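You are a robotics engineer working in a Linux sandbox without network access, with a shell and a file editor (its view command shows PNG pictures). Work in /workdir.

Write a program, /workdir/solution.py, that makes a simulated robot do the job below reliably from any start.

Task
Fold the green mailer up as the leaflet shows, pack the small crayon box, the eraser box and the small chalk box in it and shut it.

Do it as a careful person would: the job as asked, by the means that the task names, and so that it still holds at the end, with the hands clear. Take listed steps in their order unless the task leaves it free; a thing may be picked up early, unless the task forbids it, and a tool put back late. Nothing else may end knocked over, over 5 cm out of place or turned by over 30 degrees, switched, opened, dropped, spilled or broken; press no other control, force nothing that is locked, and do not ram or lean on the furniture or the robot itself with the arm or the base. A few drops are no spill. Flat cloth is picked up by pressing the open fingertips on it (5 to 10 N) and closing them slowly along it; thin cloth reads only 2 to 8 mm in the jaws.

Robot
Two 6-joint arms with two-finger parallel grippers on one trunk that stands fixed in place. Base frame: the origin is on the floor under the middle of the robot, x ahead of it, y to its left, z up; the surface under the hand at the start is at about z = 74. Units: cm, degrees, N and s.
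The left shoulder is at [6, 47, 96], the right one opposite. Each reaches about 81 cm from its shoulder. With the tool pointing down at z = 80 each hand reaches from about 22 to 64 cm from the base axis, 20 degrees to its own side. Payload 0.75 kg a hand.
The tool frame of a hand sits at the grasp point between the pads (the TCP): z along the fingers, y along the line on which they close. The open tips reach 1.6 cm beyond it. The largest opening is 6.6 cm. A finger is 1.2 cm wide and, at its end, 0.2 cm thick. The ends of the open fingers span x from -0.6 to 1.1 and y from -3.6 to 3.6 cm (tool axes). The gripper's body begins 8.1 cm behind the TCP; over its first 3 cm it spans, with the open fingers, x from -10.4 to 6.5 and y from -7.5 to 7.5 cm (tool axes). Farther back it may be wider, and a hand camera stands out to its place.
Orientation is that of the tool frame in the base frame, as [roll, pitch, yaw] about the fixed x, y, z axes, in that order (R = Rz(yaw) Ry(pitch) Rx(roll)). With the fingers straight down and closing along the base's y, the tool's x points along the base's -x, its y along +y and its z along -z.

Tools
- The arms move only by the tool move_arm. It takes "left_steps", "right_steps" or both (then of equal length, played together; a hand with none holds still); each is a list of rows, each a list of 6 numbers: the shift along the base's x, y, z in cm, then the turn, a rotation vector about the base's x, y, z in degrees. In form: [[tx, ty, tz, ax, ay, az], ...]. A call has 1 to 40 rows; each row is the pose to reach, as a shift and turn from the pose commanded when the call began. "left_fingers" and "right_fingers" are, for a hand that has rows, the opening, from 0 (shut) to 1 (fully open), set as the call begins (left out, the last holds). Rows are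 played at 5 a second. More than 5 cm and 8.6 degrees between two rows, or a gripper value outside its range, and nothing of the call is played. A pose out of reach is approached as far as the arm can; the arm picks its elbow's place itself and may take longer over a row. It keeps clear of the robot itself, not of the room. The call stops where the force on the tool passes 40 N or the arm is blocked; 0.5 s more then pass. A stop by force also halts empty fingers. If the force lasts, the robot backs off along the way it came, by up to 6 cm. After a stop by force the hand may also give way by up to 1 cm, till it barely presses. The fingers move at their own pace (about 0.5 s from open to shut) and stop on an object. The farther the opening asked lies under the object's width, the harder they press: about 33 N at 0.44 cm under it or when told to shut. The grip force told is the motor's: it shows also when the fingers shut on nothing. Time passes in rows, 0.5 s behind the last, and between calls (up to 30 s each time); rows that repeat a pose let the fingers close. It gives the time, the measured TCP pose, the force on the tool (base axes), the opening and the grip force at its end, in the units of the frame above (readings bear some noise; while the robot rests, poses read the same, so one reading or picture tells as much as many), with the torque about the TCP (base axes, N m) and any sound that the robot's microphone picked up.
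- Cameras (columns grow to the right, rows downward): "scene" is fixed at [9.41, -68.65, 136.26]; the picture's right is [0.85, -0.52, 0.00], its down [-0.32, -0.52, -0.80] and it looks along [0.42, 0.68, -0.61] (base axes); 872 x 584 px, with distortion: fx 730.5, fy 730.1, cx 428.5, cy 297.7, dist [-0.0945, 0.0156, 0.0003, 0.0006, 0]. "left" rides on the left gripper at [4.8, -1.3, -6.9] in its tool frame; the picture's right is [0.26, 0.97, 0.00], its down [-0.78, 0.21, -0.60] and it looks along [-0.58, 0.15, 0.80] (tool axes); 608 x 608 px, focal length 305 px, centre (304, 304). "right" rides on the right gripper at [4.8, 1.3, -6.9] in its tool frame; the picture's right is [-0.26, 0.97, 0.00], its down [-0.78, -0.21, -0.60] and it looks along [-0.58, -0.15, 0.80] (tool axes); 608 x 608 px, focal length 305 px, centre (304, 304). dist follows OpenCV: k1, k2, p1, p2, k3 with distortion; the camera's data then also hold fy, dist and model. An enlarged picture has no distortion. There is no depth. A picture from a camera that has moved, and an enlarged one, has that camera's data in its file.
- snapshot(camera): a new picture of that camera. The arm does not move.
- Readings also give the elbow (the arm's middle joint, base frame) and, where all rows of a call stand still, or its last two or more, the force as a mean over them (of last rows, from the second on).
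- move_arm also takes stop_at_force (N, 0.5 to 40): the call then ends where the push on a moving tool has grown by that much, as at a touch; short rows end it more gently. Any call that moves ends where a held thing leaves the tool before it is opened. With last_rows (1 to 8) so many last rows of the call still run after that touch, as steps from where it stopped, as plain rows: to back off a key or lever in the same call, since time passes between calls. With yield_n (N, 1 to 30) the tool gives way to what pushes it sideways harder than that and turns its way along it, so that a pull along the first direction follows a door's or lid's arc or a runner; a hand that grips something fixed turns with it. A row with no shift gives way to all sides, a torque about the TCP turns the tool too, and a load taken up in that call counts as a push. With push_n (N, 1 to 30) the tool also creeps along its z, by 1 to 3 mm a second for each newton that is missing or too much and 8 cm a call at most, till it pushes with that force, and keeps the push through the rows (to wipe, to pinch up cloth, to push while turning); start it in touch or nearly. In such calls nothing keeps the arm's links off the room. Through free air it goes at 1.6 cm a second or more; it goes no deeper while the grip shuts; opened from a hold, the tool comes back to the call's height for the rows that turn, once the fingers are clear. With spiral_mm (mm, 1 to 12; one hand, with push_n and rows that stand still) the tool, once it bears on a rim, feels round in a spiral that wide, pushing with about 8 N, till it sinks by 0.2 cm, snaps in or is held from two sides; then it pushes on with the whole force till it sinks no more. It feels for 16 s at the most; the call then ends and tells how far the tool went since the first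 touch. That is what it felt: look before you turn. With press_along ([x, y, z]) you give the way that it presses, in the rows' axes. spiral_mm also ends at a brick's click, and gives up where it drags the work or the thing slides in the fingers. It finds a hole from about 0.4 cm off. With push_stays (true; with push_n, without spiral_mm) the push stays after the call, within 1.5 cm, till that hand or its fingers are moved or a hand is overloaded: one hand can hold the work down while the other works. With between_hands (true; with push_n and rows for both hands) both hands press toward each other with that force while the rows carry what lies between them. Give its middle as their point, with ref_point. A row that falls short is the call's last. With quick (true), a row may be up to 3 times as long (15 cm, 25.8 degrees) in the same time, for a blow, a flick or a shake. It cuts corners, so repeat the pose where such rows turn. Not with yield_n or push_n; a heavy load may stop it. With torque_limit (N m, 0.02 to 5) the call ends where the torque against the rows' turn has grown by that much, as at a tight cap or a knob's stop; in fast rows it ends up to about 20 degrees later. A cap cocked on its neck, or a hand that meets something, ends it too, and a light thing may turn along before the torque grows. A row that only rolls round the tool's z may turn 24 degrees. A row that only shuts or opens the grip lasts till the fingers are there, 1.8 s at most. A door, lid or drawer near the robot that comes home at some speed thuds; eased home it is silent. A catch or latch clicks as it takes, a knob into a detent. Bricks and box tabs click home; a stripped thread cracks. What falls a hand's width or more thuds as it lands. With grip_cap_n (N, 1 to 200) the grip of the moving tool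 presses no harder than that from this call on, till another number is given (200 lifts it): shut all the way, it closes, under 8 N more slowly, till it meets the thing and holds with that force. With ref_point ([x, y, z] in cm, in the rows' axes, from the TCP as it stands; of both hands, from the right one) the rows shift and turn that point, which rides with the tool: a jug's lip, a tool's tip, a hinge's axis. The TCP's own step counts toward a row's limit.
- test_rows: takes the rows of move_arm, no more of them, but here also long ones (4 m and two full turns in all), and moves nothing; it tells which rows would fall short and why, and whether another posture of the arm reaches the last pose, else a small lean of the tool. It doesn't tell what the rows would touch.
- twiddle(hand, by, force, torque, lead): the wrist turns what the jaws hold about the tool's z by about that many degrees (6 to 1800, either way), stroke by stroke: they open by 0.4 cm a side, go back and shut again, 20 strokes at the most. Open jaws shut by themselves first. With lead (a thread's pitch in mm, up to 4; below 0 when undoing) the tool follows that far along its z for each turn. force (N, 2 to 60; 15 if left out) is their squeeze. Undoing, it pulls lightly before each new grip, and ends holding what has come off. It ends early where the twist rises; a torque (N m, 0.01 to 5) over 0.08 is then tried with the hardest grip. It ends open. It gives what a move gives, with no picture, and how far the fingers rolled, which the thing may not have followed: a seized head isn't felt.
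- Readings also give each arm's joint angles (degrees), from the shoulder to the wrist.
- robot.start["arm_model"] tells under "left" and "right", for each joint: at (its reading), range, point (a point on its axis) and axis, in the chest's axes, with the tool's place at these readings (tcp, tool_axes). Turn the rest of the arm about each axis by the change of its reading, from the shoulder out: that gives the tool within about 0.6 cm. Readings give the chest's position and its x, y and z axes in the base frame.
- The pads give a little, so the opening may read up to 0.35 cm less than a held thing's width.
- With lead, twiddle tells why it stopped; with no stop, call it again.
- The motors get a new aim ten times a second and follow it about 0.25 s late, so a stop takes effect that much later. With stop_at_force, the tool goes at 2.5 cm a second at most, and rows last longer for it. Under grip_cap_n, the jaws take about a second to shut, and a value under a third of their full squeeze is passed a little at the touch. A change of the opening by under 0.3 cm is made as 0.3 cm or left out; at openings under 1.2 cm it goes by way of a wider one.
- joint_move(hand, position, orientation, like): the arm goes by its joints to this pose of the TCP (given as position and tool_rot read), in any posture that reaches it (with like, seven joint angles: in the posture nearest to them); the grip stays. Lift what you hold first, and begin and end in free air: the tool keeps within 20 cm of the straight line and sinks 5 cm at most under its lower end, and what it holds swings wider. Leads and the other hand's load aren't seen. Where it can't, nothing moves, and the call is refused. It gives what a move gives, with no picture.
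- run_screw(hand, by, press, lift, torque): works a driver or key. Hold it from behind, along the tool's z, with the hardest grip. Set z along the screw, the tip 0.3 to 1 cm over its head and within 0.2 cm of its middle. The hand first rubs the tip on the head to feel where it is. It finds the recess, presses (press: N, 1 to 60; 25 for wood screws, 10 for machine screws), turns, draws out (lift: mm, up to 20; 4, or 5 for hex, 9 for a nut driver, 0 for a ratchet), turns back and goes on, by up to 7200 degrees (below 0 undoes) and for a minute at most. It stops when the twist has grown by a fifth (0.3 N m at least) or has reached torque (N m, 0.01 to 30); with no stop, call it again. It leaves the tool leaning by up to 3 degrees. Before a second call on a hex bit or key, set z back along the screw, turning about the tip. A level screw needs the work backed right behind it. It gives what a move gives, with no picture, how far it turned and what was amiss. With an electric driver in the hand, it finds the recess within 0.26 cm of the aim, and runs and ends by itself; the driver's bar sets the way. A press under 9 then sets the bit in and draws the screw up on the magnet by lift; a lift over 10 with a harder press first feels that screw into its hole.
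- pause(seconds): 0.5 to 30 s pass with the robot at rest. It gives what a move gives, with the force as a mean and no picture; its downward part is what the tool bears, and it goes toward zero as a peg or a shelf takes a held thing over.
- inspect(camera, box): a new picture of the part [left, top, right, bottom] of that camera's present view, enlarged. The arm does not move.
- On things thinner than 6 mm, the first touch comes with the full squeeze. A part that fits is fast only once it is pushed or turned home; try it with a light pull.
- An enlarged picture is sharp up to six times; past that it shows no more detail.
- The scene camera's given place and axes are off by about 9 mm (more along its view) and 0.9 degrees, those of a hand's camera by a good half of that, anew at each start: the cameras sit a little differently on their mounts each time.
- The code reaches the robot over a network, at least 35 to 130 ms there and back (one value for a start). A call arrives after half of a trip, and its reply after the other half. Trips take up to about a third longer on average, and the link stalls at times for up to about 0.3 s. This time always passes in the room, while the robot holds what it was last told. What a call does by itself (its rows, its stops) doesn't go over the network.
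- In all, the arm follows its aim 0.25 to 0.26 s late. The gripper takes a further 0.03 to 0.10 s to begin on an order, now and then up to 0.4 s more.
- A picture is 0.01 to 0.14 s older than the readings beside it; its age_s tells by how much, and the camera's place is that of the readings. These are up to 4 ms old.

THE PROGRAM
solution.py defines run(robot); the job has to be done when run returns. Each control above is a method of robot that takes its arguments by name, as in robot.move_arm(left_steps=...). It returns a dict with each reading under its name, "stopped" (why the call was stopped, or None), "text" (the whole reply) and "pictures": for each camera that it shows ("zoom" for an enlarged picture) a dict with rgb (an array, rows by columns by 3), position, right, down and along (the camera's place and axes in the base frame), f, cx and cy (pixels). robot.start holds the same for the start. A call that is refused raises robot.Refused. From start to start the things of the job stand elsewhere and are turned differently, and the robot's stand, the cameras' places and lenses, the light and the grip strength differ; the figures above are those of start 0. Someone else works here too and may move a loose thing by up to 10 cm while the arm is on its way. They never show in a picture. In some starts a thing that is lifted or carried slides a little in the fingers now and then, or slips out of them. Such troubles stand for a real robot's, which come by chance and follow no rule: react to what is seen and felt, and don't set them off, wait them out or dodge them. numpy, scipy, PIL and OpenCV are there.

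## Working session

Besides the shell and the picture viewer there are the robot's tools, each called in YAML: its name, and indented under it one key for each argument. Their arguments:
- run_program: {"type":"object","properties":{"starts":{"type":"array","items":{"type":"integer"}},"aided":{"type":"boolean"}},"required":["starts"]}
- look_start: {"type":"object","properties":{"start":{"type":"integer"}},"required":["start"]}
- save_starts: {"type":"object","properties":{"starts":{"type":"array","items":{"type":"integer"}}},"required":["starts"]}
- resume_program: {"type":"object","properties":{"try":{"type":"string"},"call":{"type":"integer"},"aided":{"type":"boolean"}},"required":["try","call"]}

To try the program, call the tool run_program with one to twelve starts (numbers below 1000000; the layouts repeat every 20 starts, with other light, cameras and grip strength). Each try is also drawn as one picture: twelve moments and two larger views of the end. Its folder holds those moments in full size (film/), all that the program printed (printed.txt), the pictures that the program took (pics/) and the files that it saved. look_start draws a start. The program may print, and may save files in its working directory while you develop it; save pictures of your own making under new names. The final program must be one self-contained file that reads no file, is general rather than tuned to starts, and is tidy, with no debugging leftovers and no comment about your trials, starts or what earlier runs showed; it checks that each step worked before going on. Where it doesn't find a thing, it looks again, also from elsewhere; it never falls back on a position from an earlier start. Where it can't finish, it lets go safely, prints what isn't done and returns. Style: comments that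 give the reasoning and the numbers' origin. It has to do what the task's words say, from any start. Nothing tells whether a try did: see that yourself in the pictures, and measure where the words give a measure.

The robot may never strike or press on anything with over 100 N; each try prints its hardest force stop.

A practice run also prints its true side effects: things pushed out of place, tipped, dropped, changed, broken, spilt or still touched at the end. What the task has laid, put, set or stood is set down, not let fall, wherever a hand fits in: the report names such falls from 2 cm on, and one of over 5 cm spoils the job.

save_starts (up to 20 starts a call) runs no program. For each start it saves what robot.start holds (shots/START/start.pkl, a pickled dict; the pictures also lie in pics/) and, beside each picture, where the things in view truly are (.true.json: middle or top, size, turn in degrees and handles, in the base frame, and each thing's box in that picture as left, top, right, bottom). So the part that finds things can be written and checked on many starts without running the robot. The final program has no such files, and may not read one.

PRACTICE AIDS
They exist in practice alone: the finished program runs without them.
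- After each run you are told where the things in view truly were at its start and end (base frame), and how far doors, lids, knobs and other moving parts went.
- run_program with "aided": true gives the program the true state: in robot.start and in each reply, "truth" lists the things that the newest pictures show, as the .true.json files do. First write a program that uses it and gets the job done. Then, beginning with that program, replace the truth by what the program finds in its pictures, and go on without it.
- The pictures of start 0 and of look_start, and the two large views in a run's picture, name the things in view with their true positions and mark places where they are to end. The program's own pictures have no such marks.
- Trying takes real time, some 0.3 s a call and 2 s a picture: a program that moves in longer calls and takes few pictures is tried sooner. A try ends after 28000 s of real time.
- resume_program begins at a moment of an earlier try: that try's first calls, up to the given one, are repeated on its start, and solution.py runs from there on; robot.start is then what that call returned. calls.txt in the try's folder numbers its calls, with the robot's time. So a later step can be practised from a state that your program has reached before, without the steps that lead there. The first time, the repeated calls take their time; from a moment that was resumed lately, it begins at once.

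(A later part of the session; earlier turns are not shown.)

```bash
cd /workdir; sed -n '/STEP 7/,$p' runs/109_start229/log.txt | cut -c1-260 | head -70; cat src/j_items.py
```

```text
[351] STEP 7 pack the eraser box
[352] hold:146 r e[-0.   0.4  0.4] F[-0.  4. -1.] w0.17 mailer(33.4,-9.1,74.2,-107,0)
[355] LOOK pack:211 2 471 0.98  moved [-0.  0.] 0 off [0.14 0.09] 0.1 {'topR': (83, 94), 'innerR': (93, 85)}
[357] seek eraser box [47.04 20.12 74.38] 10.78 1.01
[359] pick 3.50 [-0.05 -0.04  0.02] 0.55 0.90 off [-0.02  0.27  0.01] 0.3
[359] gaps 3.30 3.70
[361] pick 0 [-0.01  0.02 -0.09] -0.23 0.94 off [-0.01  0.25 -0.08] 0.1
[363] pick 0 [-0.03 -0.01 -0.08] 0.62 0.99 off [ 0.02  0.26 -0.16] 0.7
[365] pick:109 l e[ 0.  -0.1 -0.1] F[-1.  0.  2.] w4.12 
[366] take:200  eraser(47.0,19.8,81.1,100,0)
[367] swing_to:28  eraser(36.6,11.6,82.7,162,7)
[368] in hand [-0.02  0.17  0.  ] [ 0.41  0.09 -0.66] 1.00
[369] STOPPED stopped in row 8 (left hand): the held thing left the tool; the commanded pose is now the measured one
[369] lay_in:156  eraser(33.4,-5.1,75.1,167,180)
[371] TROUBLE stopped in row 8 (left hand): the held thing left the tool; the commanded pose is now the measured one
[372] open_and_leave:108 r e[-0.  -0.1 -0. ] F[ 1. -1.  1.] w2.49 
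[374] LOOK recover:169 1 233 0.95  moved [0.2 0. ] 1 off [ 0.4  -0.03] 0.7 {'lid': (6, 1), 'tuck': (-1, 0), 'earFL': (82, 89), 'topR': (83, 94), 'innerR': (93, 85)}
[378] LOOK recover:171 3 796 0.98  moved [-0.2 -0.3] -0 off [0.17 0.24] 0.3 {'earFL': (82, 89), 'earBL': (78, 89), 'topL': (78, 94), 'innerL': (95, 85), 'earFR': (82, 89), 'topR': (80, 94), 'innerR': (94, 85)}
[382] LOOK hold:129 3 734 0.93  moved [-0.   0.1] 0 off [0.31 0.24] 0.6 {'topL': (77, 94), 'innerL': (95, 85), 'topR': (79, 94), 'innerR': (94, 85)}
[384] shut_on_card:113 r e[-0.1  0.1  0.1] F[1. 1. 4.] w0.17 
[385] hold:139 r e[-0.1  0.3  0.4] F[2. 1. 9.] w0.17 
[388] LOOK pack:211 2 493 0.97  moved [-0.1  0.2] -0 off [0.23 0.18] 0.3 {'topL': (77, 94), 'topR': (79, 94), 'innerR': (94, 85)}
[390] seek eraser box [54.5  21.5  74.14] 30.00 0.00
[392] seek eraser box [55.   20.5  74.14] 10.00 0.00
[394] seek eraser box [38.5  20.5  74.14] 10.00 0.00
[396] seek eraser box [38.5  20.5  74.14] 10.00 0.00
[398] seek eraser box [ 56.75 -52.65  74.65] 25.50 0.81
[398] TROUBLE a box lies out of reach
[399] open_and_leave:108 r e[-0.1  0.1 -0. ] F[ 0. -1. -3.] w2.49 
[401] LOOK recover:169 1 319 0.95  moved [0.1 0.1] 0 off [0.34 0.07] 0.4 {'front': (89, 90), 'back': (88, 90), 'lid': (6, 1), 'tuck': (-1, 0), 'topL': (77, 94), 'earBR': (76, 89), 'topR': (78, 94), 'innerR': (94, 85)}
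[405] LOOK recover:171 3 847 0.98  moved [-0.1 -0.2] -0 off [0.2  0.25] 0.1 {'earFL': (82, 89), 'earBL': (78, 89), 'topL': (71, 94), 'innerL': (97, 85), 'earFR': (73, 89), 'earBR': (75, 89), 'topR': (75, 94), 'innerR': (95, 85)}
[409] LOOK hold:129 3 788 0.93  moved [-0.   0.1] 0 off [0.3  0.23] 0.3 {'topL': (70, 94), 'innerL': (97, 85), 'earFR': (72, 89), 'earBR': (75, 89), 'topR': (74, 94), 'innerR': (95, 85)}
[411] shut_on_card:113 r e[-0.   0.1  0.1] F[ 3. -2.  5.] w0.17 eraser(33.8,-5.1,75.1,168,180)
[412] hold:139 r e[-0.2  0.3  0.5] F[ 4. -1.  7.] w0.17 mailer(33.8,-9.0,74.1,-107,0)
[415] LOOK pack:211 2 512 0.97  moved [-0.2  0.2] -1 off [0.19 0.2 ] -0.2 {'topL': (70, 94), 'earFR': (72, 89), 'earBR': (74, 89), 'topR': (74, 94), 'innerR': (96, 85)}
[417] seek eraser box [54.5  21.5  74.14] 30.00 0.00
[419] seek eraser box [55.   20.5  74.14] 10.00 0.00
[421] seek eraser box [38.5  20.5  74.14] 10.00 0.00
[423] seek eraser box [38.5  20.5  74.14] 10.00 0.00
[425] seek eraser box [ 56.65 -52.67  74.7 ] 23.49 0.80
[425] TROUBLE a box lies out of reach
[426] open_and_leave:108 r e[-0.1  0.1  0. ] F[-0.  1. -2.] w2.49 
[428] LOOK recover:169 1 333 0.97  moved [0.1 0.2] 0 off [ 0.37 -0.05] -0.0 {'front': (91, 90), 'back': (89, 90), 'lid': (5, 1), 'tuck': (-1, 0), 'topL': (70, 94), 'earBR': (73, 89), 'topR': (74, 94), 'innerR': (96, 85)}
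[432] LOOK recover:171 3 835 0.97  moved [-0.2 -0.3] -0 off [0.16 0.19] -0.2 {'earFL': (82, 89), 'earBL': (78, 89), 'topL': (73, 94), 'innerL': (99, 85), 'earBR': (75, 89), 'topR': (74, 94), 'innerR': (96, 85)}
[436] LOOK hold:129 3 774 0.93  moved [-0.   0.1] 0 off [0.29 0.2 ] -0.1 {'topL': (72, 94), 'earFR': (72, 89), 'earBR': (75, 89), 'topR': (74, 94), 'innerR': (97, 85)}
[438] shut_on_card:113 r e[-0.1 -0.  -0. ] F[-1.  1.  0.] w0.17 
[439] hold:139 r e[-0.1  0.1  0.3] F[ 0. -1.  4.] w0.17 
[442] LOOK pack:211 2 498 0.99  moved [ 0.1 -0. ] -0 off [0.15 0.14] -0.1 {'earFR': (72, 89), 'earBR': (74, 89), 'topR': (73, 94), 'innerR': (97, 85)}
[444] seek eraser box [54.5  21.5  74.14] 30.00 0.00
[446] seek eraser box [55.   20.5  74.14] 10.00 0.00
[448] seek eraser box [55.   20.5  74.14] 10.00 0.00
[450] seek eraser box [38.5  20.5  74.14] 10.00 0.00
[452] seek eraser box [ 56.54 -52.75  74.74] 20.74 0.83
[452] TROUBLE a box lies out of reach
[453] open_and_leave:108 r e[-0.   0.1 -0. ] F[-0.  0. -2.] w2.49 
[455] LOOK recover:169 1 334 0.97  moved [0.1 0.2] 0 off [ 0.42 -0.02] -0.0 {'front': (91, 90), 'back': (89, 90), 'lid': (5, 1), 'tuck': (-1, 0), 'topL': (72, 94), 'earBR': (74, 89), 'topR': (73, 94), 'innerR': (97, 85)}
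[459] LOOK recover:171 3 841 0.97  moved [-0.2 -0.2] -0 off [0.25 0.26] -0.3 {'earBL': (78, 89), 'topL': (68, 94), 'innerL': (101, 85), 'earBR': (75, 89), 'topR': (70, 94), 'innerR': (97, 85)}
[463] LOOK hold:129 3 785 0.93  moved [-0.   0.1] 0 off [0.33 0.26] -0.0 {'topL': (67, 94), 'innerL': (101, 85), 'earFR': (72, 89), 'earBR': (75, 89), 'topR': (70, 94), 'innerR': (98, 85)}
[465] shut_on_card:113 r e[-0.1  0.  -0. ] F[ 2. -1.  2.] w0.17 eraser(34.2,-4.8,75.1,168,180)
[466] hold:139 r e[-0.2  0.3  0.4] F[2. 1. 7.] w0.17 mailer(34.2,-8.7,74.2,-108,0)
[469] LOOK pack:211 2 535 0.99  moved [-0.2  0.2] -1 off [0.22 0.18] 0.2 {'earFR': (72, 89), 'earBR': (75, 89), 'topR': (70, 94), 'innerR': (98, 85)}
[471] seek eraser box [54.5  21.5  74.14] 30.00 0.00
[473] seek eraser box [55.   20.5  74.14] 10.00 0.00
[475] seek eraser box [38.5  20.5  74.14] 10.00 0.00
[477] seek eraser box [38.5  20.5  74.14] 10.00 0.00
[479] seek eraser box [ 56.92 -53.08  74.43] 22.67 0.84
[479] TROUBLE a box lies out of reach
[480] open_and_leave:108 r e[-0.  -0.1 -0.1] F[ 1. -1.  1.] w2.49 
[482] LOOK recover:169 1 342 0.96  moved [0.1 0.2] -0 off [ 0.35 -0.01] 0.1 {'front': (91, 90), 'back': (89, 91), 'lid': (5, 2), 'tuck': (-1, 0), 'topL': (66, 94), 'earBR': (74, 89), 'topR': (70, 94), 'innerR': (98, 85)}
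[486] LOOK recover:171 3 855 0.98  moved [-0.2 -0.2] -0 off [0.17 0.23] -0.1 {'earBL': (78, 89), 'topL': (65, 94), 'innerL': (101, 85), 'earBR': (75, 89), 'topR': (71, 94), 'innerR': (98, 85)}
from i_sides import *

# ----------------------------------------------------------------------------------------------
# Seeing the three small boxes
# ----------------------------------------------------------------------------------------------
# A box's axes: origin in the middle of its underside, x across, y along it. Its colour is a sector
# of tints: (hue, spread about it, least strength). The last three say where the fingertips let it go in
# the mailer: at which x, rolled by how much (so that the outer finger's back clears the side wall), and
# how high. No finger fits beside the middle box, so it is let go as it enters between the others.

Item = namedtuple("Item", "name size colour x roll height")

ITEMS = (
    Item("eraser box", (4.2, 6.2, 1.6), (-5, 20, 0.08), 4.6, -14, 1.5),
    Item("chalk box", (3.6, 8.4, 1.6), (152, 25, 0.1), -5.0, 14, 1.45),
    Item("crayon box", (5.0, 9.0, 1.7), (-85, 14, 0.25), -0.3, 0, 2.25),
)

CUBE = np.array([(x, y, z) for z in (0, 1) for x, y in ((-0.5, -0.5), (0.5, -0.5), (0.5, 0.5), (-0.5, 0.5))])
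TRAY_FLOOR = TABLE + 0.4


def table_tint(view):
    """The camera's colour cast, from the pale table."""
    pale = (view.bright > 110) & (np.abs(view.tint).max(2) < 0.25)
    return np.median(view.tint[pale], 0) if pale.any() else np.zeros(2)


class ItemViews:
    """Some views with their votes for one box's colour. Dark things have no vote: they may hide the box."""

    def __init__(self, item, views, cast, darkest=45):
        self.item, self.views, self.votes, self.on_pale = item, views, [], []
        hue, spread, least = item.colour
        for view in views:
            # Where the picture is burnt out, it has no cast either.
            tint = view.tint - cast * (view.rgb.min(2, keepdims=True) < 245)
            along, across = np.moveaxis(tint @ rz(hue)[:2, :2], 2, 0)
            own = (along > least) & (np.abs(across) < 0.02 + along * np.tan(np.radians(spread))) & (view.bright > darkest)
            self.votes.append(np.where(own, 1.0, -1.0 * (view.bright > 75)))
            self.on_pale.append(np.where(own | (np.hypot(along, across) < 0.12), self.votes[-1], 0))

    def shares(self, pose):
        """For each view, the shares of the box's silhouette that vote for and against it, and its size in
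        pixels. The printed band along the top is left out."""
        body, band, out = pose(CUBE * self.item.size), pose(CUBE[4:] * self.item.size * (0.48, 1, 1)), []
        for view, vote in zip(self.views, self.votes):
            if view.depth(body).min() < 1.5:
                continue
            hull, strip = (cv2.convexHull(np.round(view.project(P) * 16).astype(np.int32)) for P in (body, band))
            mask = np.zeros(vote.shape, np.uint8)
            cv2.fillConvexPoly(mask, hull, 1, shift=4)
            cv2.fillConvexPoly(mask, strip, 0, shift=4)
            inside, area = vote[mask > 0], cv2.contourArea(hull) / 256 - cv2.contourArea(strip) / 256 + 1
            out.append((np.sum(inside > 0) / area, np.sum(inside < 0) / area, area))
        return np.array(out or [(0, 0, 1)])

    def fit(self, pose, spread):
        """The pose near `pose` that takes in most votes, and the share of the box that is then seen. `spread`
        gives the likely shifts and turns in the box's own axes; going that far costs 1 % of the silhouette."""
        free = np.flatnonzero(spread)
        sizes = self.shares(pose)[:, 2].mean()

        def moved(x):
            return pose @ nudge(np.eye(6)[free].T @ (x * np.take(spread, free)))

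        def cost(x):
            pro, contra, area = self.shares(moved(x)).T
            return 0.01 * x @ x - (pro - contra) @ area / sizes

        x = np.zeros(len(free))
        for size in (1, -0.5, 0.2):
            simplex = np.vstack([x, x + size * np.eye(len(x))])
            x = minimize(cost, x, method="Nelder-Mead", options=dict(initial_simplex=simplex, xatol=0.02, fatol=0.002)).x
        return moved(x), self.shares(moved(x))[:, 0].max()

    def find(self):
        """The box as it lies flat anywhere in view, and the share of it that is seen. It shows as two
        stripes of its colour on the pale tray or table, which tells it from the gloss on the wooden floor."""
        stripes = [(CUBE[:4, :2] * (0.3, 1) + (x, 0)) * self.item.size[:2] for x in (-0.35, 0.35)]
        pose, share = match(self.views, self.on_pale, TRAY_FLOOR + 1.3, stripes, range(0, 180, 10))
        if share < 0.2:
            return pose, 0.0
        return self.fit(Pose((*pose.p[:2], TRAY_FLOOR), pose.R), (1, 1, 0.2, 0, 0, 10))
```

```bash
cd /workdir; cat src/k_pack.py
```

```text
from j_items import *

# ----------------------------------------------------------------------------------------------
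# Packing: the right hand holds the lid, the left lays the boxes side by side on the bottom
# ----------------------------------------------------------------------------------------------

# As far from the tray as the left arm reaches into the mailer.
PACKING = on_table(33.5, -9.2, -107)

# Leaning to the front by LEAN, the gripper fits between lid and front wall when its tip is at y = LANE.
LEAN, LANE = 29, 0.6

# The way in from the left, and the place from which the hand's camera sees the whole bottom.
BESIDE = Pose((-21, -3, 9), rx(LEAN + 7) @ CAM_FRONT)
OVER = Pose((-1.5, 0.3, 9), rx(LEAN + 4) @ CAM_FRONT)

LOOKOUTS = [Pose(p, rx(-lean) @ DOWN) for *p, lean in (
    (33, 20, 96, 0), (45, 20, 96, 0), (32, 34, 95, 0), (30, 8, 100, 25), (41, 8, 100, 25), (50, 30, 92, 0))]


def grasp(lean, roll):
    """Across the middle of the box, 1 cm over its underside. Rolled, one finger is higher, and has to stay on the box."""
    return Pose((0, 0, 0.9 if roll else 1.05), ry(roll) @ rx(lean) @ CAM_FRONT)


def swing_to(work, goal, fingers=None):
    hand = work.hands["left"]
    work.move({"left": hand.swing(hand.aim, goal)}, fingers, free=True)


def seek(work, item):
    """Looks from more and more places till the box is seen well. Returns its pose and the camera's cast."""
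    views = []
    for lookout in LOOKOUTS:
        swing_to(work, lookout, {"left": FULL_OPENING})
        views.append(work.view("left"))
        work.cast = table_tint(views[0])
        pose, share = ItemViews(item, views[-2:], work.cast).find()
        log("seek", item.name, pose.p, pose.yaw, share)
        if share > 0.6:
            return pose


def plan_grasp(hand, pose):
    """The box's pose, turned end for end if need be, and the grasp's lean and roll. A roll adds 4 cm of reach."""
    ends = sorted((pose, pose @ Pose(R=rz(180))), key=lambda p: wrist_distance("left", p @ grasp(LEAN, 0)))
    for roll, lean, end in product((0, 12, -12), (LEAN, 20, 12, 36, 4, 45), ends):
        tip = end @ grasp(lean, roll)
        if all(hand.reaches(p) for p in (tip, backed(tip, 9), tip.shifted(0, 0, 6))):
            return end, lean, roll
    raise Trouble("a box lies out of reach")


def gaps_beside(work, item, pose, view):
    """The free room (up to 5 cm) at the middle of the box's two long sides, before another box's colour shows."""
    out = np.arange(0.1, 5.05, 0.1)
    x, y = np.meshgrid(out + item.size[0] / 2, np.arange(-1.2, 1.25, 0.2))
    others = [ItemViews(other, [view], work.cast).votes[0] for other in ITEMS if other != item and other not in work.laid]
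    gaps = []
    for s in (-1, 1):
        uv = view.project(pose(np.dstack([s * x, y, np.full_like(x, item.size[2])])))
        taken = binary_opening(sum((sample(votes, uv) > 0.5 for votes in others), 0 * x), np.ones((4, 4)))
        gaps.append(min(out[taken.any(0)], default=5.0))
    return gaps


def slide_box(work, touch, slide):
    """The shut fingertips, just above `touch`, press on a box's top with 4 N and draw it along (base frame)."""
    hand = work.hands["left"]
    work.move({"left": touch.shifted(slide / 3 - (0, 0, hand.depth(4)))}, step=0.7)
    for _ in range(2):
        # The stretched arm gives about 1 cm before the box begins to slide.
        missing = np.clip(touch.p + slide - hand.tip.p, -2, 2) * (1, 1, 0)
        work.move({"left": hand.aim.shifted(missing)}, step=0.7)
    work.move({"left": hand.tip.shifted(0, 0, 1)}, step=1)


def opening_for(work, item, pose, view):
    """A finger is 0.5 cm thick at the level of the box's top, and should pass 0.25 cm or more from both boxes.
    A box that lies closer to its neighbour is slid away from it."""
    hand, (before, beyond) = work.hands["left"], gaps_beside(work, item, pose, view)
    log("gaps", before, beyond)
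    if min(before, beyond) > 1.05:
        return min(item.size[0] + 2 * min(before - 0.75, beyond - 0.75, 1), FULL_OPENING)
    touch = Pose(pose((0, 0, item.size[2])), hand.aim.R)
    work.move({"left": [touch.shifted(0, 0, z) for z in (4, 1)]}, {"left": 0}, step=1.5, free=True)
    slide_box(work, touch, pose.R[:, 0] * np.clip((beyond - before) / 2, -2, 2))
    work.move({"left": backed(hand.aim, 9)}, step=2, free=True)
    raise Trouble(f"the {item.name} had to be slid away from its neighbour")


def pick(work, item, pose):
    """Closes in on the box in three stages, with a look before each, as it may have been moved.
    Returns the hand's pose, and the box's pose in the hand."""
    hand = work.hands["left"]
    pose, lean, roll = plan_grasp(hand, pose)
    swing_to(work, backed(pose @ grasp(lean, roll), 9), {"left": FULL_OPENING})
    for distance, most in ((3.5, 2.0), (0, 0.8), (0, 0.6)):
        view = work.view("left")
        seen, share = ItemViews(item, [view], work.cast).fit(pose, (1, 1, 0.15, 0, 0, 8))
        log("pick", distance, pose.inv()(seen.p), wrap(seen.yaw - pose.yaw), share, "off", truth_off(item.name, seen))
        if share < 0.3 or not near(seen, pose, most, 12):
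            work.move({"left": backed(hand.aim, max(0, 86 - hand.aim.p[2]))}, step=2, free=True)
            raise Trouble(f"the {item.name} is not where it was")
        pose = Pose((*seen.p[:2], np.clip(seen.p[2], TABLE, TRAY_FLOOR + 0.3)), seen.R)
        fingers = {"left": min(opening_for(work, item, pose, view), item.size[0] + (1.2 if roll else 2))} if distance else None
        work.move({"left": backed(pose @ grasp(lean, roll), distance)}, fingers, step=1.5, free=True)
    # 15 N holds the box, yet lets it swivel between the pads as it is laid down.
    work.move({"left": hand.aim}, {"left": 0}, rest=5, grip_cap_n=15)
    work.holding["left"] = item.name
    return hand.aim, grasp(lean, roll).inv()


def in_hand(work, item, held):
    """The box's pose in the hand, from its picture; it can only have slid or swivelled between the pads."""
    hand = work.hands["left"]
    check(abs(hand.opening - item.size[0]) < 0.5, f"the {item.name} is not in the fingers")
    seen, share = ItemViews(item, [work.view("left")], work.cast).fit(hand.tip @ held, (0.1, 1.5, 0.7, 15, 2, 2))
    log("in hand", (held.inv() @ hand.tip.inv() @ seen).p, rotvec((held.inv() @ hand.tip.inv() @ seen).R), share)
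    return hand.tip.inv() @ seen if share > 0.5 else held


def raised(pose, height):
    """Higher up the hand leans more, so that the gripper's bracket passes in front of the tuck's edge."""
    return Pose(pose.p + (0, 0, height), rx(min(height, 7)) @ pose.R)


def leave_mailer(work):
    tip = work.at("left")
    if tip.p[0] > -12:
        up = raised(tip, max(0, 9 - tip.p[2])).shifted(np.clip(tip.p[0], -4.3, 4.3) - tip.p[0], 0, 0)
        work.go({"left": [up, Pose((*BESIDE.p[:2], up.p[2]), BESIDE.R)]}, step=2, free=True)


def lay_in(work, item, held):
    width, length, _ = item.size

    def laid(held):
        # The tuck needs 0.3 cm at the front wall, and the hand ends up to 0.5 cm nearer to that than it aims.
        ahead = held.inv().p[1]
        y = np.clip(LANE - ahead, length / 2 - 4.05, 5 - length / 2) + ahead
        return Pose((item.x, y, item.height), ry(item.roll) @ rx(LEAN) @ CAM_FRONT)

    def height_to_clear(held):
        """By how much the hand has to be raised for the box to pass 0.8 cm over the rim."""
        return 6.8 + 7 - (raised(laid(held), 7) @ held)(CUBE * item.size)[:, 2].min()

    beside = Pose((*BESIDE.p[:2], item.height + height_to_clear(held)), BESIDE.R)
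    swing_to(work, PACKING @ beside)
    work.hold("right", "lid", PACKING)
    held = in_hand(work, item, held)
    goal, over = laid(held), height_to_clear(held)
    check(abs(goal.p[1] - LANE) < 0.7 and over < 9.5, f"the {item.name} has slid in the fingers")
    try:
        high = Pose((*beside.p[:2], goal.p[2] + over), beside.R)
        work.go({"left": [high, raised(goal, over).shifted(0, -0.2, 0)]}, free=True)
        check(abs(work.hands["left"].opening - width) < 0.5, f"the {item.name} has slipped out of the fingers")
        work.go({"left": [raised(goal, z) for z in (over - 0.5, 3)]}, step=1.5)
        check(work.lag("left", 3)[2] > -1, f"the {item.name} caught on the rim")
        work.go({"left": goal.shifted(work.lag("left", 0.5) * (1, 1, 0) + (0, 0, 0.4))}, step=1)
        work.go({"left": work.at("left").shifted(np.clip(goal.p[0] - work.tip("left").p[0], -0.6, 0.6), 0, -0.4)}, step=1)
        del work.holding["left"]
        work.go({"left": work.at("left").shifted(0, 0, max(0, -0.1 - work.lag("left", 2)[2]))}, {"left": width + 0.4}, rest=3)
    finally:
        leave_mailer(work)


def put_back(work, tip):
    """Sets a box down again where it was taken, feeling for the tray, as it may hang lower in the fingers now."""
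    hand = work.hands["left"]
    work.holding.pop("left", None)
    if hand.opening > 1:
        swing_to(work, tip.shifted(0, 0, 6))
        work.move({"left": tip.shifted(0, 0, 0.2)}, step=1)
        work.move({"left": hand.tip}, {"left": min(hand.opening + 1.5, FULL_OPENING)}, rest=3)
    work.move({"left": hand.tip.shifted(0, 0, max(0, 84 - hand.tip.p[2]))}, step=2, free=True)


def look_inside(work):
    """For each box, the places (a 1 mm grid at the height of their tops) where the mailer's inside shows its colour."""
    swing_to(work, work.box @ BESIDE, {"left": FULL_OPENING})
    work.go({"left": OVER}, free=True)
    view = work.view("left")
    leave_mailer(work)
    grid = np.moveaxis(np.mgrid[-8.4:8.45:0.1, -5:5.05:0.1, 1.75:2][..., 0], 0, -1)
    # The mailer's walls cast deep shadows, and no black finger is in the way here: so dark colours count too.
    uv = view.project(work.box(grid))
    shown = {item: sample(ItemViews(item, [view], work.cast, 18).votes[0], uv) > 0.5 for item in ITEMS}
    return {item: grid[binary_opening(mask, np.ones((3, 3)))] for item, mask in shown.items()}


def take(work, item, pose):
    # The gripper needs 15 cm between the box and the tip of the lid's left wing.
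    short = 15 - np.linalg.norm((pose.p - work.box((-13.1, 6, 0)))[:2])
    if short > 0:
        work.hold("right", "lid", PACKING.shifted(0, -min(short + 1.5, 14), 0))
    tip, held = pick(work, item, pose)
    try:
        check(abs(work.hands["left"].opening - item.size[0]) < 0.5, f"the fingers missed the {item.name}")
        work.move({"left": tip.shifted(0, 0, 6)}, step=2, free=True)
        lay_in(work, item, held)
    except Trouble:
        put_back(work, tip)
        raise


def pack(work, item):
    """A box that is found nowhere outside may have fallen into the mailer at an earlier attempt.
    If the fingers have let it go in there, it is in, even where the shadow hides it."""
    work.hold("right", "lid", PACKING)
    work.approach("left", sided("left", WATCH), FULL_OPENING)
    pose = seek(work, item)
    if pose is not None:
        take(work, item, pose)
        work.laid.add(item)
    elif item in work.laid:
        return
    tops = look_inside(work)
    log("inside", [(i.name, len(t), np.percentile(t[:, 0], (1, 99)) if len(t) else 0) for i, t in tops.items()])
    check(len(tops[item]) > 6 * item.size[0] * item.size[1], f"the {item.name} is not in the mailer")


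def slide_needed(item, top):
    """The wings come down as far in as x = 7.4, and the tuck at y = -4.7. The front wall hides a box's front
    end, so that is reckoned from its back end, which the picture shows 0.15 cm too far back."""
    (left, _, _), (right, back, _) = np.percentile(top, (1, 99), axis=0)
    return vec(6.7 - right if right > 7.45 else -6.7 - left if left < -7.45 else 0,
               min(5.3 - back, 1.5) if back - item.size[1] < -4.45 else 0, 0)


def make_room(work):
    """A box that lies in the way of a wing or of the tuck is slid aside under a pressing fingertip."""
    for _ in range(3):
        work.hold("right", "lid", PACKING)
        tops = {item: t[np.abs(t - np.median(t, 0))[:, 0] < item.size[0]]
                for item, t in look_inside(work).items() if len(t) > 300}
        slide, top = max(((slide_needed(*k), k[1]) for k in tops.items()), key=lambda k: k[0] @ k[0], default=(vec(0), None))
        log("room", slide, [np.percentile(t, (1, 99), axis=0)[:, :2].T.ravel()[[0, 1, 3]] for t in tops.values()])
        if not slide.any():
            return
        x = np.clip(top[:, 0].mean(), -6, 6)
        touch = Pose((x, LANE - 0.3 - slide[1] / 2, 1.75), ry(-2.6 * x) @ rx(LEAN) @ CAM_FRONT)
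        work.go({"left": [raised(touch, z) for z in (7, 1)]}, {"left": 0}, step=2, free=True)
        slide_box(work, work.box @ touch, work.box.R @ slide)
        leave_mailer(work)
```

```bash
cd /workdir; sed -n '/STEP 6/,/STEP 7/p' runs/109_start233/log.txt | cut -c1-220 | head -150
```

```text
[317] STEP 6 roll the left side wall
[318] open_and_leave:108 l e[ 0.   0.1 -0. ] F[-4. -3.  1.] w3.5 
[324] LOOK hold:129 3 720 0.92  moved [0.1 0. ] 0 off [ 0.6 -0.1] -0.3 {'topR': (87, 94), 'innerR': (92, 85)}
[326] shut_on_card:113 r e[0.1 0.1 0.1] F[ 1. -3.  1.] w0.22 
[327] hold:139 r e[-0.   0.4  0.4] F[3. 3. 5.] w0.22 mailer(32.6,-20.5,74.1,-93,0)
[330] LOOK raise_flap:82 2 299 0.74  moved [-0.3  0.6] 1 off [0.82 0.01] 0.5 {'topR': (85, 94), 'innerR': (93, 85)}
[331] raise_flap:85 r e[ 0.   0.1 -0.1] F[-0. -3.  1.] w0.22 | l e[0.1 0.  0.2] F[1. 0. 2.] w6.59 mailer(32.4,-20.8,75.4,-94,8)
[332] raise_flap:86 l e[-0.   0.1  0.1] F[-4. -3.  1.] w6.59 
[333] raise_flap:87 r e[0.1 0.2 0.4] F[ 3. -0.  2.] w0.22 | l e[-0.2 -0.1 -0.3] F[-2. -0. -3.] w6.59 outerL=14 topL=10 innerL=9 mailer(32.5,-20.5,74.2,-94,0)
[334] raise_flap:88 l e[0.1 0.3 0.6] F[-7. -3.  5.] w6.58 earBL=90 outerL=90 topL=79
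[335] raise_flap:89 l e[0.1 0.3 0.7] F[1. 1. 4.] w6.56 topL=89
[336] raise_flap:90  topL=49 innerL=2
[339] LOOK raise_flap:93 2 258 0.68  moved [-0.3  0.3] -1 off [1.2  0.28] 0.4 {'innerL': (9, 2), 'topR': (84, 94), 'innerR': (93, 85)}
[340] hold:146 r e[0.  0.4 0.4] F[ 4. -3.  5.] w0.22 mailer(33.9,-10.3,74.2,-91,0)
[343] LOOK fold_side:193 2 285 0.83  moved [ 0.5 -0.5] -0 off [ 0.68 -0.12] 0.3 {'innerL': (6, 2), 'topR': (83, 94), 'innerR': (93, 85)}
[344] lay_over:112  outerL=49
[345] lay_over:114 l e[0.6 0.2 1.2] F[4. 1. 1.] w6.59 outerL=88 topL=82 innerL=6
[346] STOPPED stopped in row 6 (left hand): the force on the tool passed its limit at 40 N (the readings are from after the stop); the commanded pose is now the measured one
[346] roll_flap:160 l e[0. 0. 0.] F[0. 0. 4.] w4.02 outerL=90
[346] TROUBLE stopped in row 6 (left hand): the force on the tool passed its limit at 40 N (the readings are from after the stop); the commanded pose is now the measured one
[347] open_and_leave:108 l e[-0. -0. -0.] F[1. 1. 3.] w3.98 
[348] open_and_leave:109  innerL=2
[349] open_and_leave:108 r e[-0. -0.  0.] F[ 0. -0. -0.] w2.53 
[350] open_and_leave:109  earBL=85 outerL=51 topL=50
[351] LOOK recover:169 1 167 0.92  moved [-0.  0.] -0 off [ 0.6  -0.08] -0.8 {'lid': (1, 1), 'tuck': (2, 0), 'earBL': (72, 85), 'topL': (61, 50), 'earBR': (82, 89), 'topR': (83, 94)}
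[355] LOOK recover:171 3 690 0.97  moved [ 0.  -0.1] 1 off [ 0.5 -0.1] -0.3 {'earBL': (73, 85), 'earFR': (81, 89), 'earBR': (77, 89), 'topR': (74, 94), 'innerR': (96, 85)}
[359] LOOK hold:129 3 725 0.97  moved [-0.   0.1] 0 off [ 0.6  -0.08] -0.2 {'earFR': (81, 89), 'earBR': (79, 89), 'topR': (73, 94), 'innerR': (96, 85)}
[361] shut_on_card:113 r e[-0.   0.1  0.1] F[-0.  0.  1.] w0.19 mailer(34.4,-10.4,74.2,-90,0)
[362] hold:139 r e[-0.1  0.5  0.4] F[-1.  4.  5.] w0.19 
[365] LOOK fold_side:193 2 289 0.93  moved [0.1 0.4] -0 off [ 0.54 -0.08] -0.6 {'innerL': (-5, 2), 'earFR': (81, 89), 'earBR': (79, 89), 'topR': (72, 94), 'innerR': (97, 85)}
[366] lay_over_curled:122  outerL=58 topL=69
[367] lay_over_curled:123 l e[0.7 0.  1.3] F[-5. -4. 10.] w6.59 earBL=89 outerL=78 topL=89
[368] lay_over_curled:124 l e[ 0.7 -0.5  1.3] F[-10.  -7.  11.] w3.94 outerL=90
[369] roll_flap:160 l e[ 1.6 -1.   4.2] F[-18. -14.  32.] w4.11 topL=99 mailer(34.8,-10.6,74.1,-91,0)
[370] roll_flap:161 l e[1.7 0.1 4.5] F[-14.  -8.  30.] w2.98 
[371] STOPPED stopped in row 2 (left hand): the force on the tool passed its limit at 42 N (the readings are from after the stop); the commanded pose is now the measured one
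[371] clamp:133 l e[0. 0. 0.] F[-1. -0.  4.] w1.04 outerL=87 mailer(35.1,-11.0,74.2,-91,0)
[371] TROUBLE stopped in row 2 (left hand): the force on the tool passed its limit at 42 N (the readings are from after the stop); the commanded pose is now the measured one
[372] open_and_leave:108 l e[-0.1 -0.   0.1] F[-6. -3.  1.] w2.43 topL=90
[373] open_and_leave:109  back=90
[374] open_and_leave:108 r e[-0. -0.  0.] F[ 0. -2.  1.] w2.5 
[375] open_and_leave:109  outerL=51 topL=54
[376] LOOK recover:169 1 181 0.91  moved [0.2 0.4] -1 off [0.33 0.2 ] -0.3 {'lid': (3, 2), 'tuck': (1, 0), 'earBL': (73, 87), 'earBR': (81, 89), 'topR': (72, 94)}
[380] LOOK recover:171 3 689 0.95  moved [0.3 0.1] 0 off [ 0.45 -0.1 ] -0.1 {'earFL': (81, 90), 'earFR': (79, 89), 'earBR': (79, 89), 'topR': (73, 94), 'innerR': (99, 85)}
[384] LOOK hold:129 3 748 0.97  moved [-0.   0.1] -0 off [ 0.56 -0.08] -0.2 {'innerL': (9, 2), 'earFR': (81, 89), 'earBR': (80, 89), 'topR': (72, 94), 'innerR': (99, 85)}
[386] shut_on_card:113 r e[-0.   0.1  0.2] F[ 2. -3.  3.] w0.19 mailer(35.5,-10.9,74.1,-91,0)
[387] hold:139 r e[-0.1  0.4  0.6] F[ 3. -3.  7.] w0.19 
[388] hold:146 r e[0.1 0.8 0.6] F[ 4. -3.  8.] w0.19 mailer(35.4,-9.9,74.2,-91,0)
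[391] LOOK fold_side:193 2 323 0.93  moved [-0.2  0.5] -1 off [ 0.54 -0.09] -0.4 {'innerL': (7, 2), 'earFR': (80, 89), 'earBR': (80, 89), 'topR': (73, 94), 'innerR': (100, 85)}
[392] lay_over_curled:122  outerL=59 topL=70
[393] lay_over_curled:123 l e[0.6 0.  1.3] F[-6. -3. 10.] w6.58 outerL=83 topL=79
[394] lay_over_curled:124 l e[ 0.5 -0.2  1.3] F[-12.  -8.  13.] w3.97 outerL=90
[395] STOPPED stopped in row 15 (left hand): the force on the tool passed its limit at 40 N (the readings are from after the stop); the commanded pose is now the measured one
[395] roll_flap:160 l e[0. 0. 0.] F[3. 2. 4.] w3.94 topL=90 mailer(35.9,-10.1,74.1,-92,0)
[395] TROUBLE stopped in row 15 (left hand): the force on the tool passed its limit at 40 N (the readings are from after the stop); the commanded pose is now the measured one
[396] open_and_leave:108 l e[-0.  0.  0.] F[3. 1. 5.] w3.94 
[398] open_and_leave:108 r e[-0. -0.  0.] F[ 0. -1.  1.] w2.5 
[399] open_and_leave:109  topL=56
[400] LOOK recover:169 1 198 0.91  moved [0.  0.3] -0 off [0.36 0.09] 0.3 {'lid': (3, 1), 'tuck': (0, 0), 'earFL': (80, 90), 'innerL': (10, 2), 'earBR': (82, 89), 'topR': (73, 94), 'innerR': (100, 85)}
[401] watch:103  outerL=51
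[404] LOOK recover:171 3 677 0.95  moved [0.1 0.1] 0 off [ 0.45 -0.02] 0.6 {'topL': (45, 56), 'innerL': (15, 2), 'earFR': (80, 89), 'earBR': (79, 89), 'topR': (67, 94), 'innerR': (101, 85)}
[408] LOOK hold:129 3 736 0.97  moved [0.  0.1] -0 off [ 0.52 -0.02] 0.5 {'topL': (45, 56), 'innerL': (16, 2), 'earFR': (81, 89), 'earBR': (80, 89), 'topR': (68, 94), 'innerR': (101, 85)}
[410] shut_on_card:113 r e[-0.1  0.  -0. ] F[ 0. -1.  0.] w0.19 
[411] hold:139 r e[-0.1  0.3  0.3] F[ 1. -4.  4.] w0.19 
[412] hold:146 r e[-0.1  0.2  0.3] F[-1.  4. -1.] w0.19 mailer(34.7,-10.0,74.2,-90,0)
[415] LOOK fold_side:193 2 304 0.95  moved [0.2 0.2] -0 off [ 0.57 -0.18] -0.3 {'innerL': (20, 2), 'earFR': (81, 89), 'earBR': (80, 89), 'topR': (69, 94), 'innerR': (102, 85)}
[416] lay_over_curled:122  outerL=60 topL=70
[417] lay_over_curled:123 l e[0.2 0.3 1.1] F[-8. -3. 10.] w6.59 outerL=70 topL=104 innerL=-1
[418] lay_over_curled:124 l e[ 0.8 -0.4  1.3] F[-4. -4.  9.] w3.86 outerL=89 topL=91
[419] STOPPED stopped in row 15 (left hand): the force on the tool passed its limit at 40 N (the readings are from after the stop); the commanded pose is now the measured one
[419] roll_flap:160 l e[0. 0. 0.] F[-1. -1.  5.] w3.95 topL=98 mailer(35.0,-10.4,74.1,-91,0)
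[419] TROUBLE stopped in row 15 (left hand): the force on the tool passed its limit at 40 N (the readings are from after the stop); the commanded pose is now the measured one
[420] open_and_leave:108 l e[-0. -0.  0.] F[-0. -0.  5.] w3.95 
[421] open_and_leave:109  innerL=2
[422] open_and_leave:108 r e[0. 0. 0.] F[-0. -1.  1.] w2.5 
[423] open_and_leave:109  topL=58
[424] LOOK recover:169 1 169 0.90  moved [0.1 0.3] -1 off [0.42 0.08] 0.1 {'lid': (3, 1), 'tuck': (0, 0), 'earFL': (80, 90), 'topL': (39, 58), 'innerL': (22, 2), 'earBR': (82, 89), 'topR': (69, 94), 'innerR': (102, 85)}
[425] watch:103  outerL=52
[428] LOOK recover:171 3 658 0.95  moved [0.2 0.1] 0 off [ 0.53 -0.09] 0.5 {'earBL': (80, 87), 'topL': (37, 58), 'innerL': (26, 2), 'earFR': (80, 89), 'earBR': (80, 89), 'topR': (65, 94), 'innerR': (102, 85)}
[432] LOOK hold:129 3 745 0.97  moved [0.  0.1] -0 off [ 0.59 -0.11] 0.4 {'topL': (38, 58), 'innerL': (26, 2), 'earFR': (81, 89), 'earBR': (80, 89), 'topR': (66, 94), 'innerR': (103, 85)}
[434] shut_on_card:113 r e[-0.1  0.   0.2] F[ 0. -2.  4.] w0.19 mailer(35.4,-10.5,74.2,-90,0)
[435] hold:139 r e[-0.   0.4  0.6] F[ 2. -4.  7.] w0.19 
[438] LOOK fold_side:193 2 302 0.93  moved [0.2 0.4] -0 off [ 0.56 -0.18] 0.0 {'topL': (34, 58), 'innerL': (24, 2), 'earFR': (81, 89), 'topR': (67, 94), 'innerR': (103, 85)}
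[439] lay_over_curled:122  outerL=65 topL=67
[440] lay_over_curled:123 l e[-0.2  0.1  0. ] F[-5. -4.  0.] w6.58 outerL=79 topL=87 innerL=5
[441] lay_over_curled:124 l e[-0.2  0.4  0.1] F[-6. -3.  3.] w3.9 outerL=90 topL=90
[442] roll_flap:160 l e[0.3 0.1 0.4] F[-6. -3.  3.] w3.9 topL=99 innerL=42
[443] roll_flap:161 l e[0.2 0.2 0.5] F[-9. -4.  4.] w2.69 innerL=59
[444] clamp:133 l e[0.2 0.4 1.1] F[1. 0. 6.] w0.88 topL=69 innerL=111 mailer(35.9,-11.0,74.1,-91,0)
[445] NOTE heard: click
[445] draw_down:145 l e[0.2 0.5 1.3] F[-4. -2. 14.] w0.94 topL=81 innerL=99
[446] roll_flap:164 l e[ 0.1  0.1 -0.1] F[ 0.  0. -2.] w3.14 front=89
[450] LOOK fold_side:197 2 368 0.95 [333, 348] moved [0.3 0.4] -0 off [ 0.48 -0.09] -0.4 {'front': (93, 89), 'earFR': (81, 89), 'earBR': (80, 89), 'topR': (67, 94), 'innerR': (103, 86)}
[452] press_home:175 l e[0.6 0.2 1.3] F[-9. -7. 13.] w0.0 topL=94 innerL=85
[453] STEP 7 pack the eraser box
```

```bash
cd /workdir; cat dev/dv.py | head -80; grep -n -B6 -A12 "held thing left" runs/109_start223/log.txt | cut -c1-200 | head -40; grep -n -B5 -A12 "held thing left" runs/104_start216/log.txt | cut -c1-200 | head -30
```

```text
"""dev harness: logging, state pickles for resume"""
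import sys, pickle, os, builtins, time, glob
import numpy as np
sys.path.insert(0,'/workdir/src')
np.set_printoptions(precision=2,suppress=True,linewidth=220)
_f=None
def log(*a):
    global _f
    if _f is None: _f=open('log.txt','a')
    if a and a[0]=='STEP': Dev.obj.robot.save(True)
    print(f'[{Dev.n}]',*[f'{x:.2f}' if isinstance(x,(float,np.floating)) else x for x in a],file=_f,flush=True)
builtins.log=log
class Dev:
    spent={}; n=0; obj=None; truth=None; last=None
    def __init__(s,robot,n=0):
        s._r=robot; s.start=robot.start; s.Refused=robot.Refused; Dev.n=n; Dev.obj=None
        global _f; _f=None
        os.makedirs('st',exist_ok=True); Dev.truth=robot.start.get('truth'); Dev.last=robot.start
    def save(s,force=False):
        if Dev.obj is not None and (force or not os.path.exists(f'st/{Dev.n}.pkl')): pickle.dump(Dev.obj,open(f'st/{Dev.n}.pkl','wb'))
    def __reduce__(s): return (type(None),())
    def __getattr__(s,name):
        f=getattr(s._r,name)
        def g(**kw):
            t0=time.time(); r=f(**kw); Dev.n+=1; Dev.spent[name]=Dev.spent.get(name,np.zeros(2))+(1,time.time()-t0)
            if 'truth' in r: Dev.truth=r['truth']
            if 'left_position' in r: Dev.last=r
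            if r.get('stopped'): log('STOPPED',r['stopped'])
            for l in r.get('text','').split('\n'):
                if 'out of reach' in l or 'sound' in l or 'heard' in l: log('NOTE',l[:220])
            with open('texts.txt','a') as t: t.write(f'--- {Dev.n} {name} { {k:v for k,v in kw.items() if "steps" not in k} }\n{r.get("text")}\n')
            return r
        return g
def load(run,n):
    d=sorted(glob.glob(f'/workdir/runs/{run}*'),key=len)[0]
    return pickle.load(open(f'{d}/st/{n}.pkl','rb'))
def tangles():
    return ' '.join(f"{t['name'].replace('green mailer ','').replace('left','L').replace('right','R')}={t['now']}" for t in Dev.truth or [] if 'now' in t)
def tget(name):
    for t in Dev.truth or []:
        if t['name']==name: return t
62-[145] pinch_up:104 r e[-0.   0.6  0.9] F[ 2. -7. 14.] w5.08 
63-[146] pinch_up:110 r e[0.3 0.7 0.9] F[ 4. -4. 11.] w4.65 earBR=17
64-[147] pinch_up:110 r e[0.5 0.7 1. ] F[ 4. -6. 13.] w4.51 earBR=25
65-[148] pinch_up:110 r e[0.6 0.7 1. ] F[ 3. -6. 13.] w4.44 earBR=33
66-[149] pinch_up:110 r e[0.6 0.7 1.1] F[ 4. -7. 15.] w4.44 earBR=49 mailer(35.0,-19.2,74.2,-67,0)
67-[151] pinch_up:116 r e[0.6 0.7 1. ] F[1. 3. 8.] w4.38 earBR=25
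68:[152] STOPPED stopped in row 2 (right hand): the held thing left the tool; the commanded pose is now the measured one
69-[153] pinch_up:119 r e[-0.  -0.2 -0.1] F[-0.  3. -1.] w0.0 earBR=21 mailer(34.5,-18.2,74.1,-68,0)
70-[154] pinch_up:120 r e[ 0.1 -0.2 -0. ] F[-1.  2. -1.] w0.8 
71-[155] pinch_up:121 r e[ 0.  -0.3 -0.3] F[-2.  2. -3.] w0.8 
72-[159] LOOK pinch_up:124 3 793 0.98 [746, 746] moved [-1.1  0.6] -1 off [ 0.38 -0.37] -1.2 {'earBR': (21, 21)}
73-[162] shut_on_card:113 r e[0.  0.2 0.2] F[ 1.  8. -0.] w0.17 earBR=54 mailer(34.6,-18.0,74.2,-70,0)
74-[164] raise_back:203 r e[-0.   0.3  0.3] F[ 0. -0. -0.] w0.17 back=104 earBR=-10
75-[165] raise_back:204 r e[-0.1  0.2  0.3] F[-2. -3.  4.] w0.17 back=68 earBR=-0
76-[166] open_and_leave:108 r e[0.1 0.2 0.1] F[ 0. -2. -1.] w2.97 back=55
77-[171] LOOK hold:129 3 641 0.92  moved [-0.3  0.2] -1 off [ 0.38 -0.29] -0.8 {'front': (87, 84)}
78-[173] shut_on_card:113 r e[-0.   0.2  0.1] F[-1.  1.  2.] w0.17 
79-[174] hold:139 r e[-0.   0.2  0.3] F[1. 2. 3.] w0.17 
80-[175] hold:146 r e[-0.1  0.3  0.3] F[-1.  4.  1.] w0.17 mailer(32.8,-20.1,74.1,-70,0)
--
161-[307] raise_flap:90  topL=53 innerL=2
162-[310] LOOK raise_flap:93 2 311 0.93  moved [ 0.1 -0.3] -1 off [ 0.52 -0.24] 0.5 {'innerL': (3, 2), 'topR': (83, 94), 'innerR': (93, 85)}
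163-[311] hold:146 r e[0.  0.3 0.5] F[ 4. -3.  7.] w0.17 mailer(34.4,-9.8,74.2,-90,0)
164-[314] LOOK fold_side:193 2 308 0.91  moved [ 0.1 -0. ] -0 off [ 0.6  -0.33] -0.5 {'innerL': (8, 2), 'topR': (81, 94), 'innerR': (94, 85)}
165-[316] lay_over:114 l e[ 0.2 -0.   0.5] F[-1. -1.  4.] w6.58 outerL=79 topL=94 innerL=11
166-[317] roll_flap:160 l e[0.1 0.2 0.5] F[-7. -3.  5.] w3.92 outerL=90 topL=100 innerL=39 mailer(34.4,-9.4,74.1,-90,0)
167:[318] STOPPED stopped in row 4 (left hand): the held thing left the tool; the commanded pose is now the measured one
168-[319] roll_flap:161 l e[-0.1  0.3  0.3] F[-6. -2.  5.] w2.76 innerL=59
169-[320] clamp:133 l e[-0.3  0.3  0.7] F[-0.  0.  6.] w0.88 topL=70 innerL=110
170-[321] NOTE heard: click
171-[321] draw_down:145 l e[-0.3  0.5  0.9] F[-9. -4. 16.] w0.94 topL=80 innerL=100 mailer(34.6,-9.8,74.1,-90,0)
172-[322] roll_flap:164 l e[-0.2 -0.  -0.4] F[ 0. -0. -2.] w3.15 
173-[326] LOOK fold_side:197 2 372 0.95 [325, 342] moved [-0. -0.] -0 off [ 0.4  -0.39] -0.9 {'front': (92, 89), 'topR': (80, 94), 'innerR': (94, 85)}
174-[328] press_home:175 l e[0.5 0.1 1.1] F[-7. -5. 11.] w0.0 topL=94 innerL=85
175-[329] STEP 7 pack the eraser box
176-[330] hold:146 r e[-0.   0.5  0.4] F[-1.  4.  0.] w0.17 mailer(33.3,-8.8,74.2,-106,0)
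177-[331] pack:211  back=91
178-[333] LOOK pack:211 2 391 0.94  moved [-0.1 -0. ] -0 off [ 0.49 -0.24] -0.8 {'topR': (79, 94), 'innerR': (95, 86)}
179-[335] seek eraser box [47.95 15.66 74.54] 61.12 1.03
--
14-[57] pinch_up:104 r e[-0.1  0.2  0.4] F[  2. -10.  21.] w5.93 
15-[58] pinch_up:110 r e[-0.1  0.3  0.4] F[ 2. -7. 14.] w5.85 front=14
16-[59] pinch_up:110 r e[-0.2  0.1  0.4] F[ 1. -6. 14.] w5.51 front=27
17-[60] pinch_up:110 r e[-0.1 -0.   0.5] F[ 0. -9. 15.] w5.47 front=40
18-[62] pinch_up:116 r e[-0.2  0.   0.5] F[ 0. -1.  9.] w5.47 front=20
19:[63] STOPPED stopped in row 2 (right hand): the held thing left the tool; the commanded pose is now the measured one
20-[64] pinch_up:119 r e[0. 0. 0.] F[-0. -1. -2.] w1.41 mailer(34.3,-19.2,74.2,-61,0)
21-[65] pinch_up:120 r e[-0.   0.1  0. ] F[-1.  1. -2.] w2.2 
22-[66] pinch_up:121 r e[ 0.1  0.1 -0.1] F[-0.  0. -3.] w2.2 
23-[70] LOOK pinch_up:124 3 765 0.98 [748, 748] moved [-0.1  1. ] 1 off [-0.12 -0.2 ] -0.1 {'front': (17, 18)}
24-[72] pinch_up:102 r e[0.1 0.2 0.3] F[ 2. -2. 16.] w6.54 
25-[73] pinch_up:104 r e[0.  0.1 0.4] F[ 0. -8. 17.] w5.81 
26-[74] pinch_up:110 r e[0.  0.2 0.4] F[ 1. -4. 10.] w5.36 front=33
27-[75] pinch_up:110 r e[ 0.  -0.1  0.5] F[ 0. -8. 12.] w5.24 front=49
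28-[76] pinch_up:110 r e[ 0.  -0.1  0.6] F[ 1. -8. 16.] w5.21 front=64
29-[78] pinch_up:116 r e[ 0.  -0.1  0.5] F[ 1. -1. 11.] w5.21 front=39
30:[79] STOPPED stopped in row 2 (right hand): the held thing left the tool; the commanded pose is now the measured one
31-[80] pinch_up:119 r e[-0.  -0.1  0.2] F[-0. -6.  7.] w4.22 front=43 mailer(34.7,-18.8,74.1,-61,0)
32-[81] pinch_up:120 r e[-0.  -0.1  0.2] F[-0.  1.  0.] w5.05 front=35
33-[82] pinch_up:121 r e[ 0.  -0.  -0.2] F[-1.  0. -2.] w5.05 
34-[86] LOOK pinch_up:124 3 722 0.98 [710, 710] moved [-0.1  0.6] 0 off [-0.04 -0.23] -0.1 {'front': (35, 35)}
35-[90] LOOK drag:61 3 498 0.97  moved [-0.   0.1] 0 off [ 0.03 -0.19] 0.0 {}
36-[92] drag:67 l e[0.3 0.  1. ] F[-10.   1.  12.] w0.0 | r e[0.2 0.4 0.4] F[ 2. -7. 13.] w0.0 
37-[93] drag:68 l e[0.7 0.8 1. ] F[-8.  4.  8.] w0.0 | r e[0.2 0.6 0.4] F[1. 4. 3.] w0.0 mailer(33.8,-20.1,74.1,-64,0)
38-[94] drag:73 l e[0.8 0.8 1. ] F[6. 1. 1.] w0.0 | r e[0.5 0.6 0.4] F[2. 5. 3.] w0.0 mailer(33.2,-20.2,74.2,-63,0)
39-[98] LOOK drag:76 3 507 0.96  moved [0.  0.3] 2 off [ 0.01 -0.19] -0.5 {}
40-[103] LOOK raise_front:145 3 687 0.98  moved [-0. -0.] -0 off [-0.03 -0.17] -0.6 {'front': (34, 35)}
41-[105] pinch_up:102 r e[-0.1  0.2  0.2] F[ 1. -2. 11.] w6.54 
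42-[106] pinch_up:104 r e[-0.1  0.7  0.3] F[ 0. -5. 13.] w3.95 front=50
--
```

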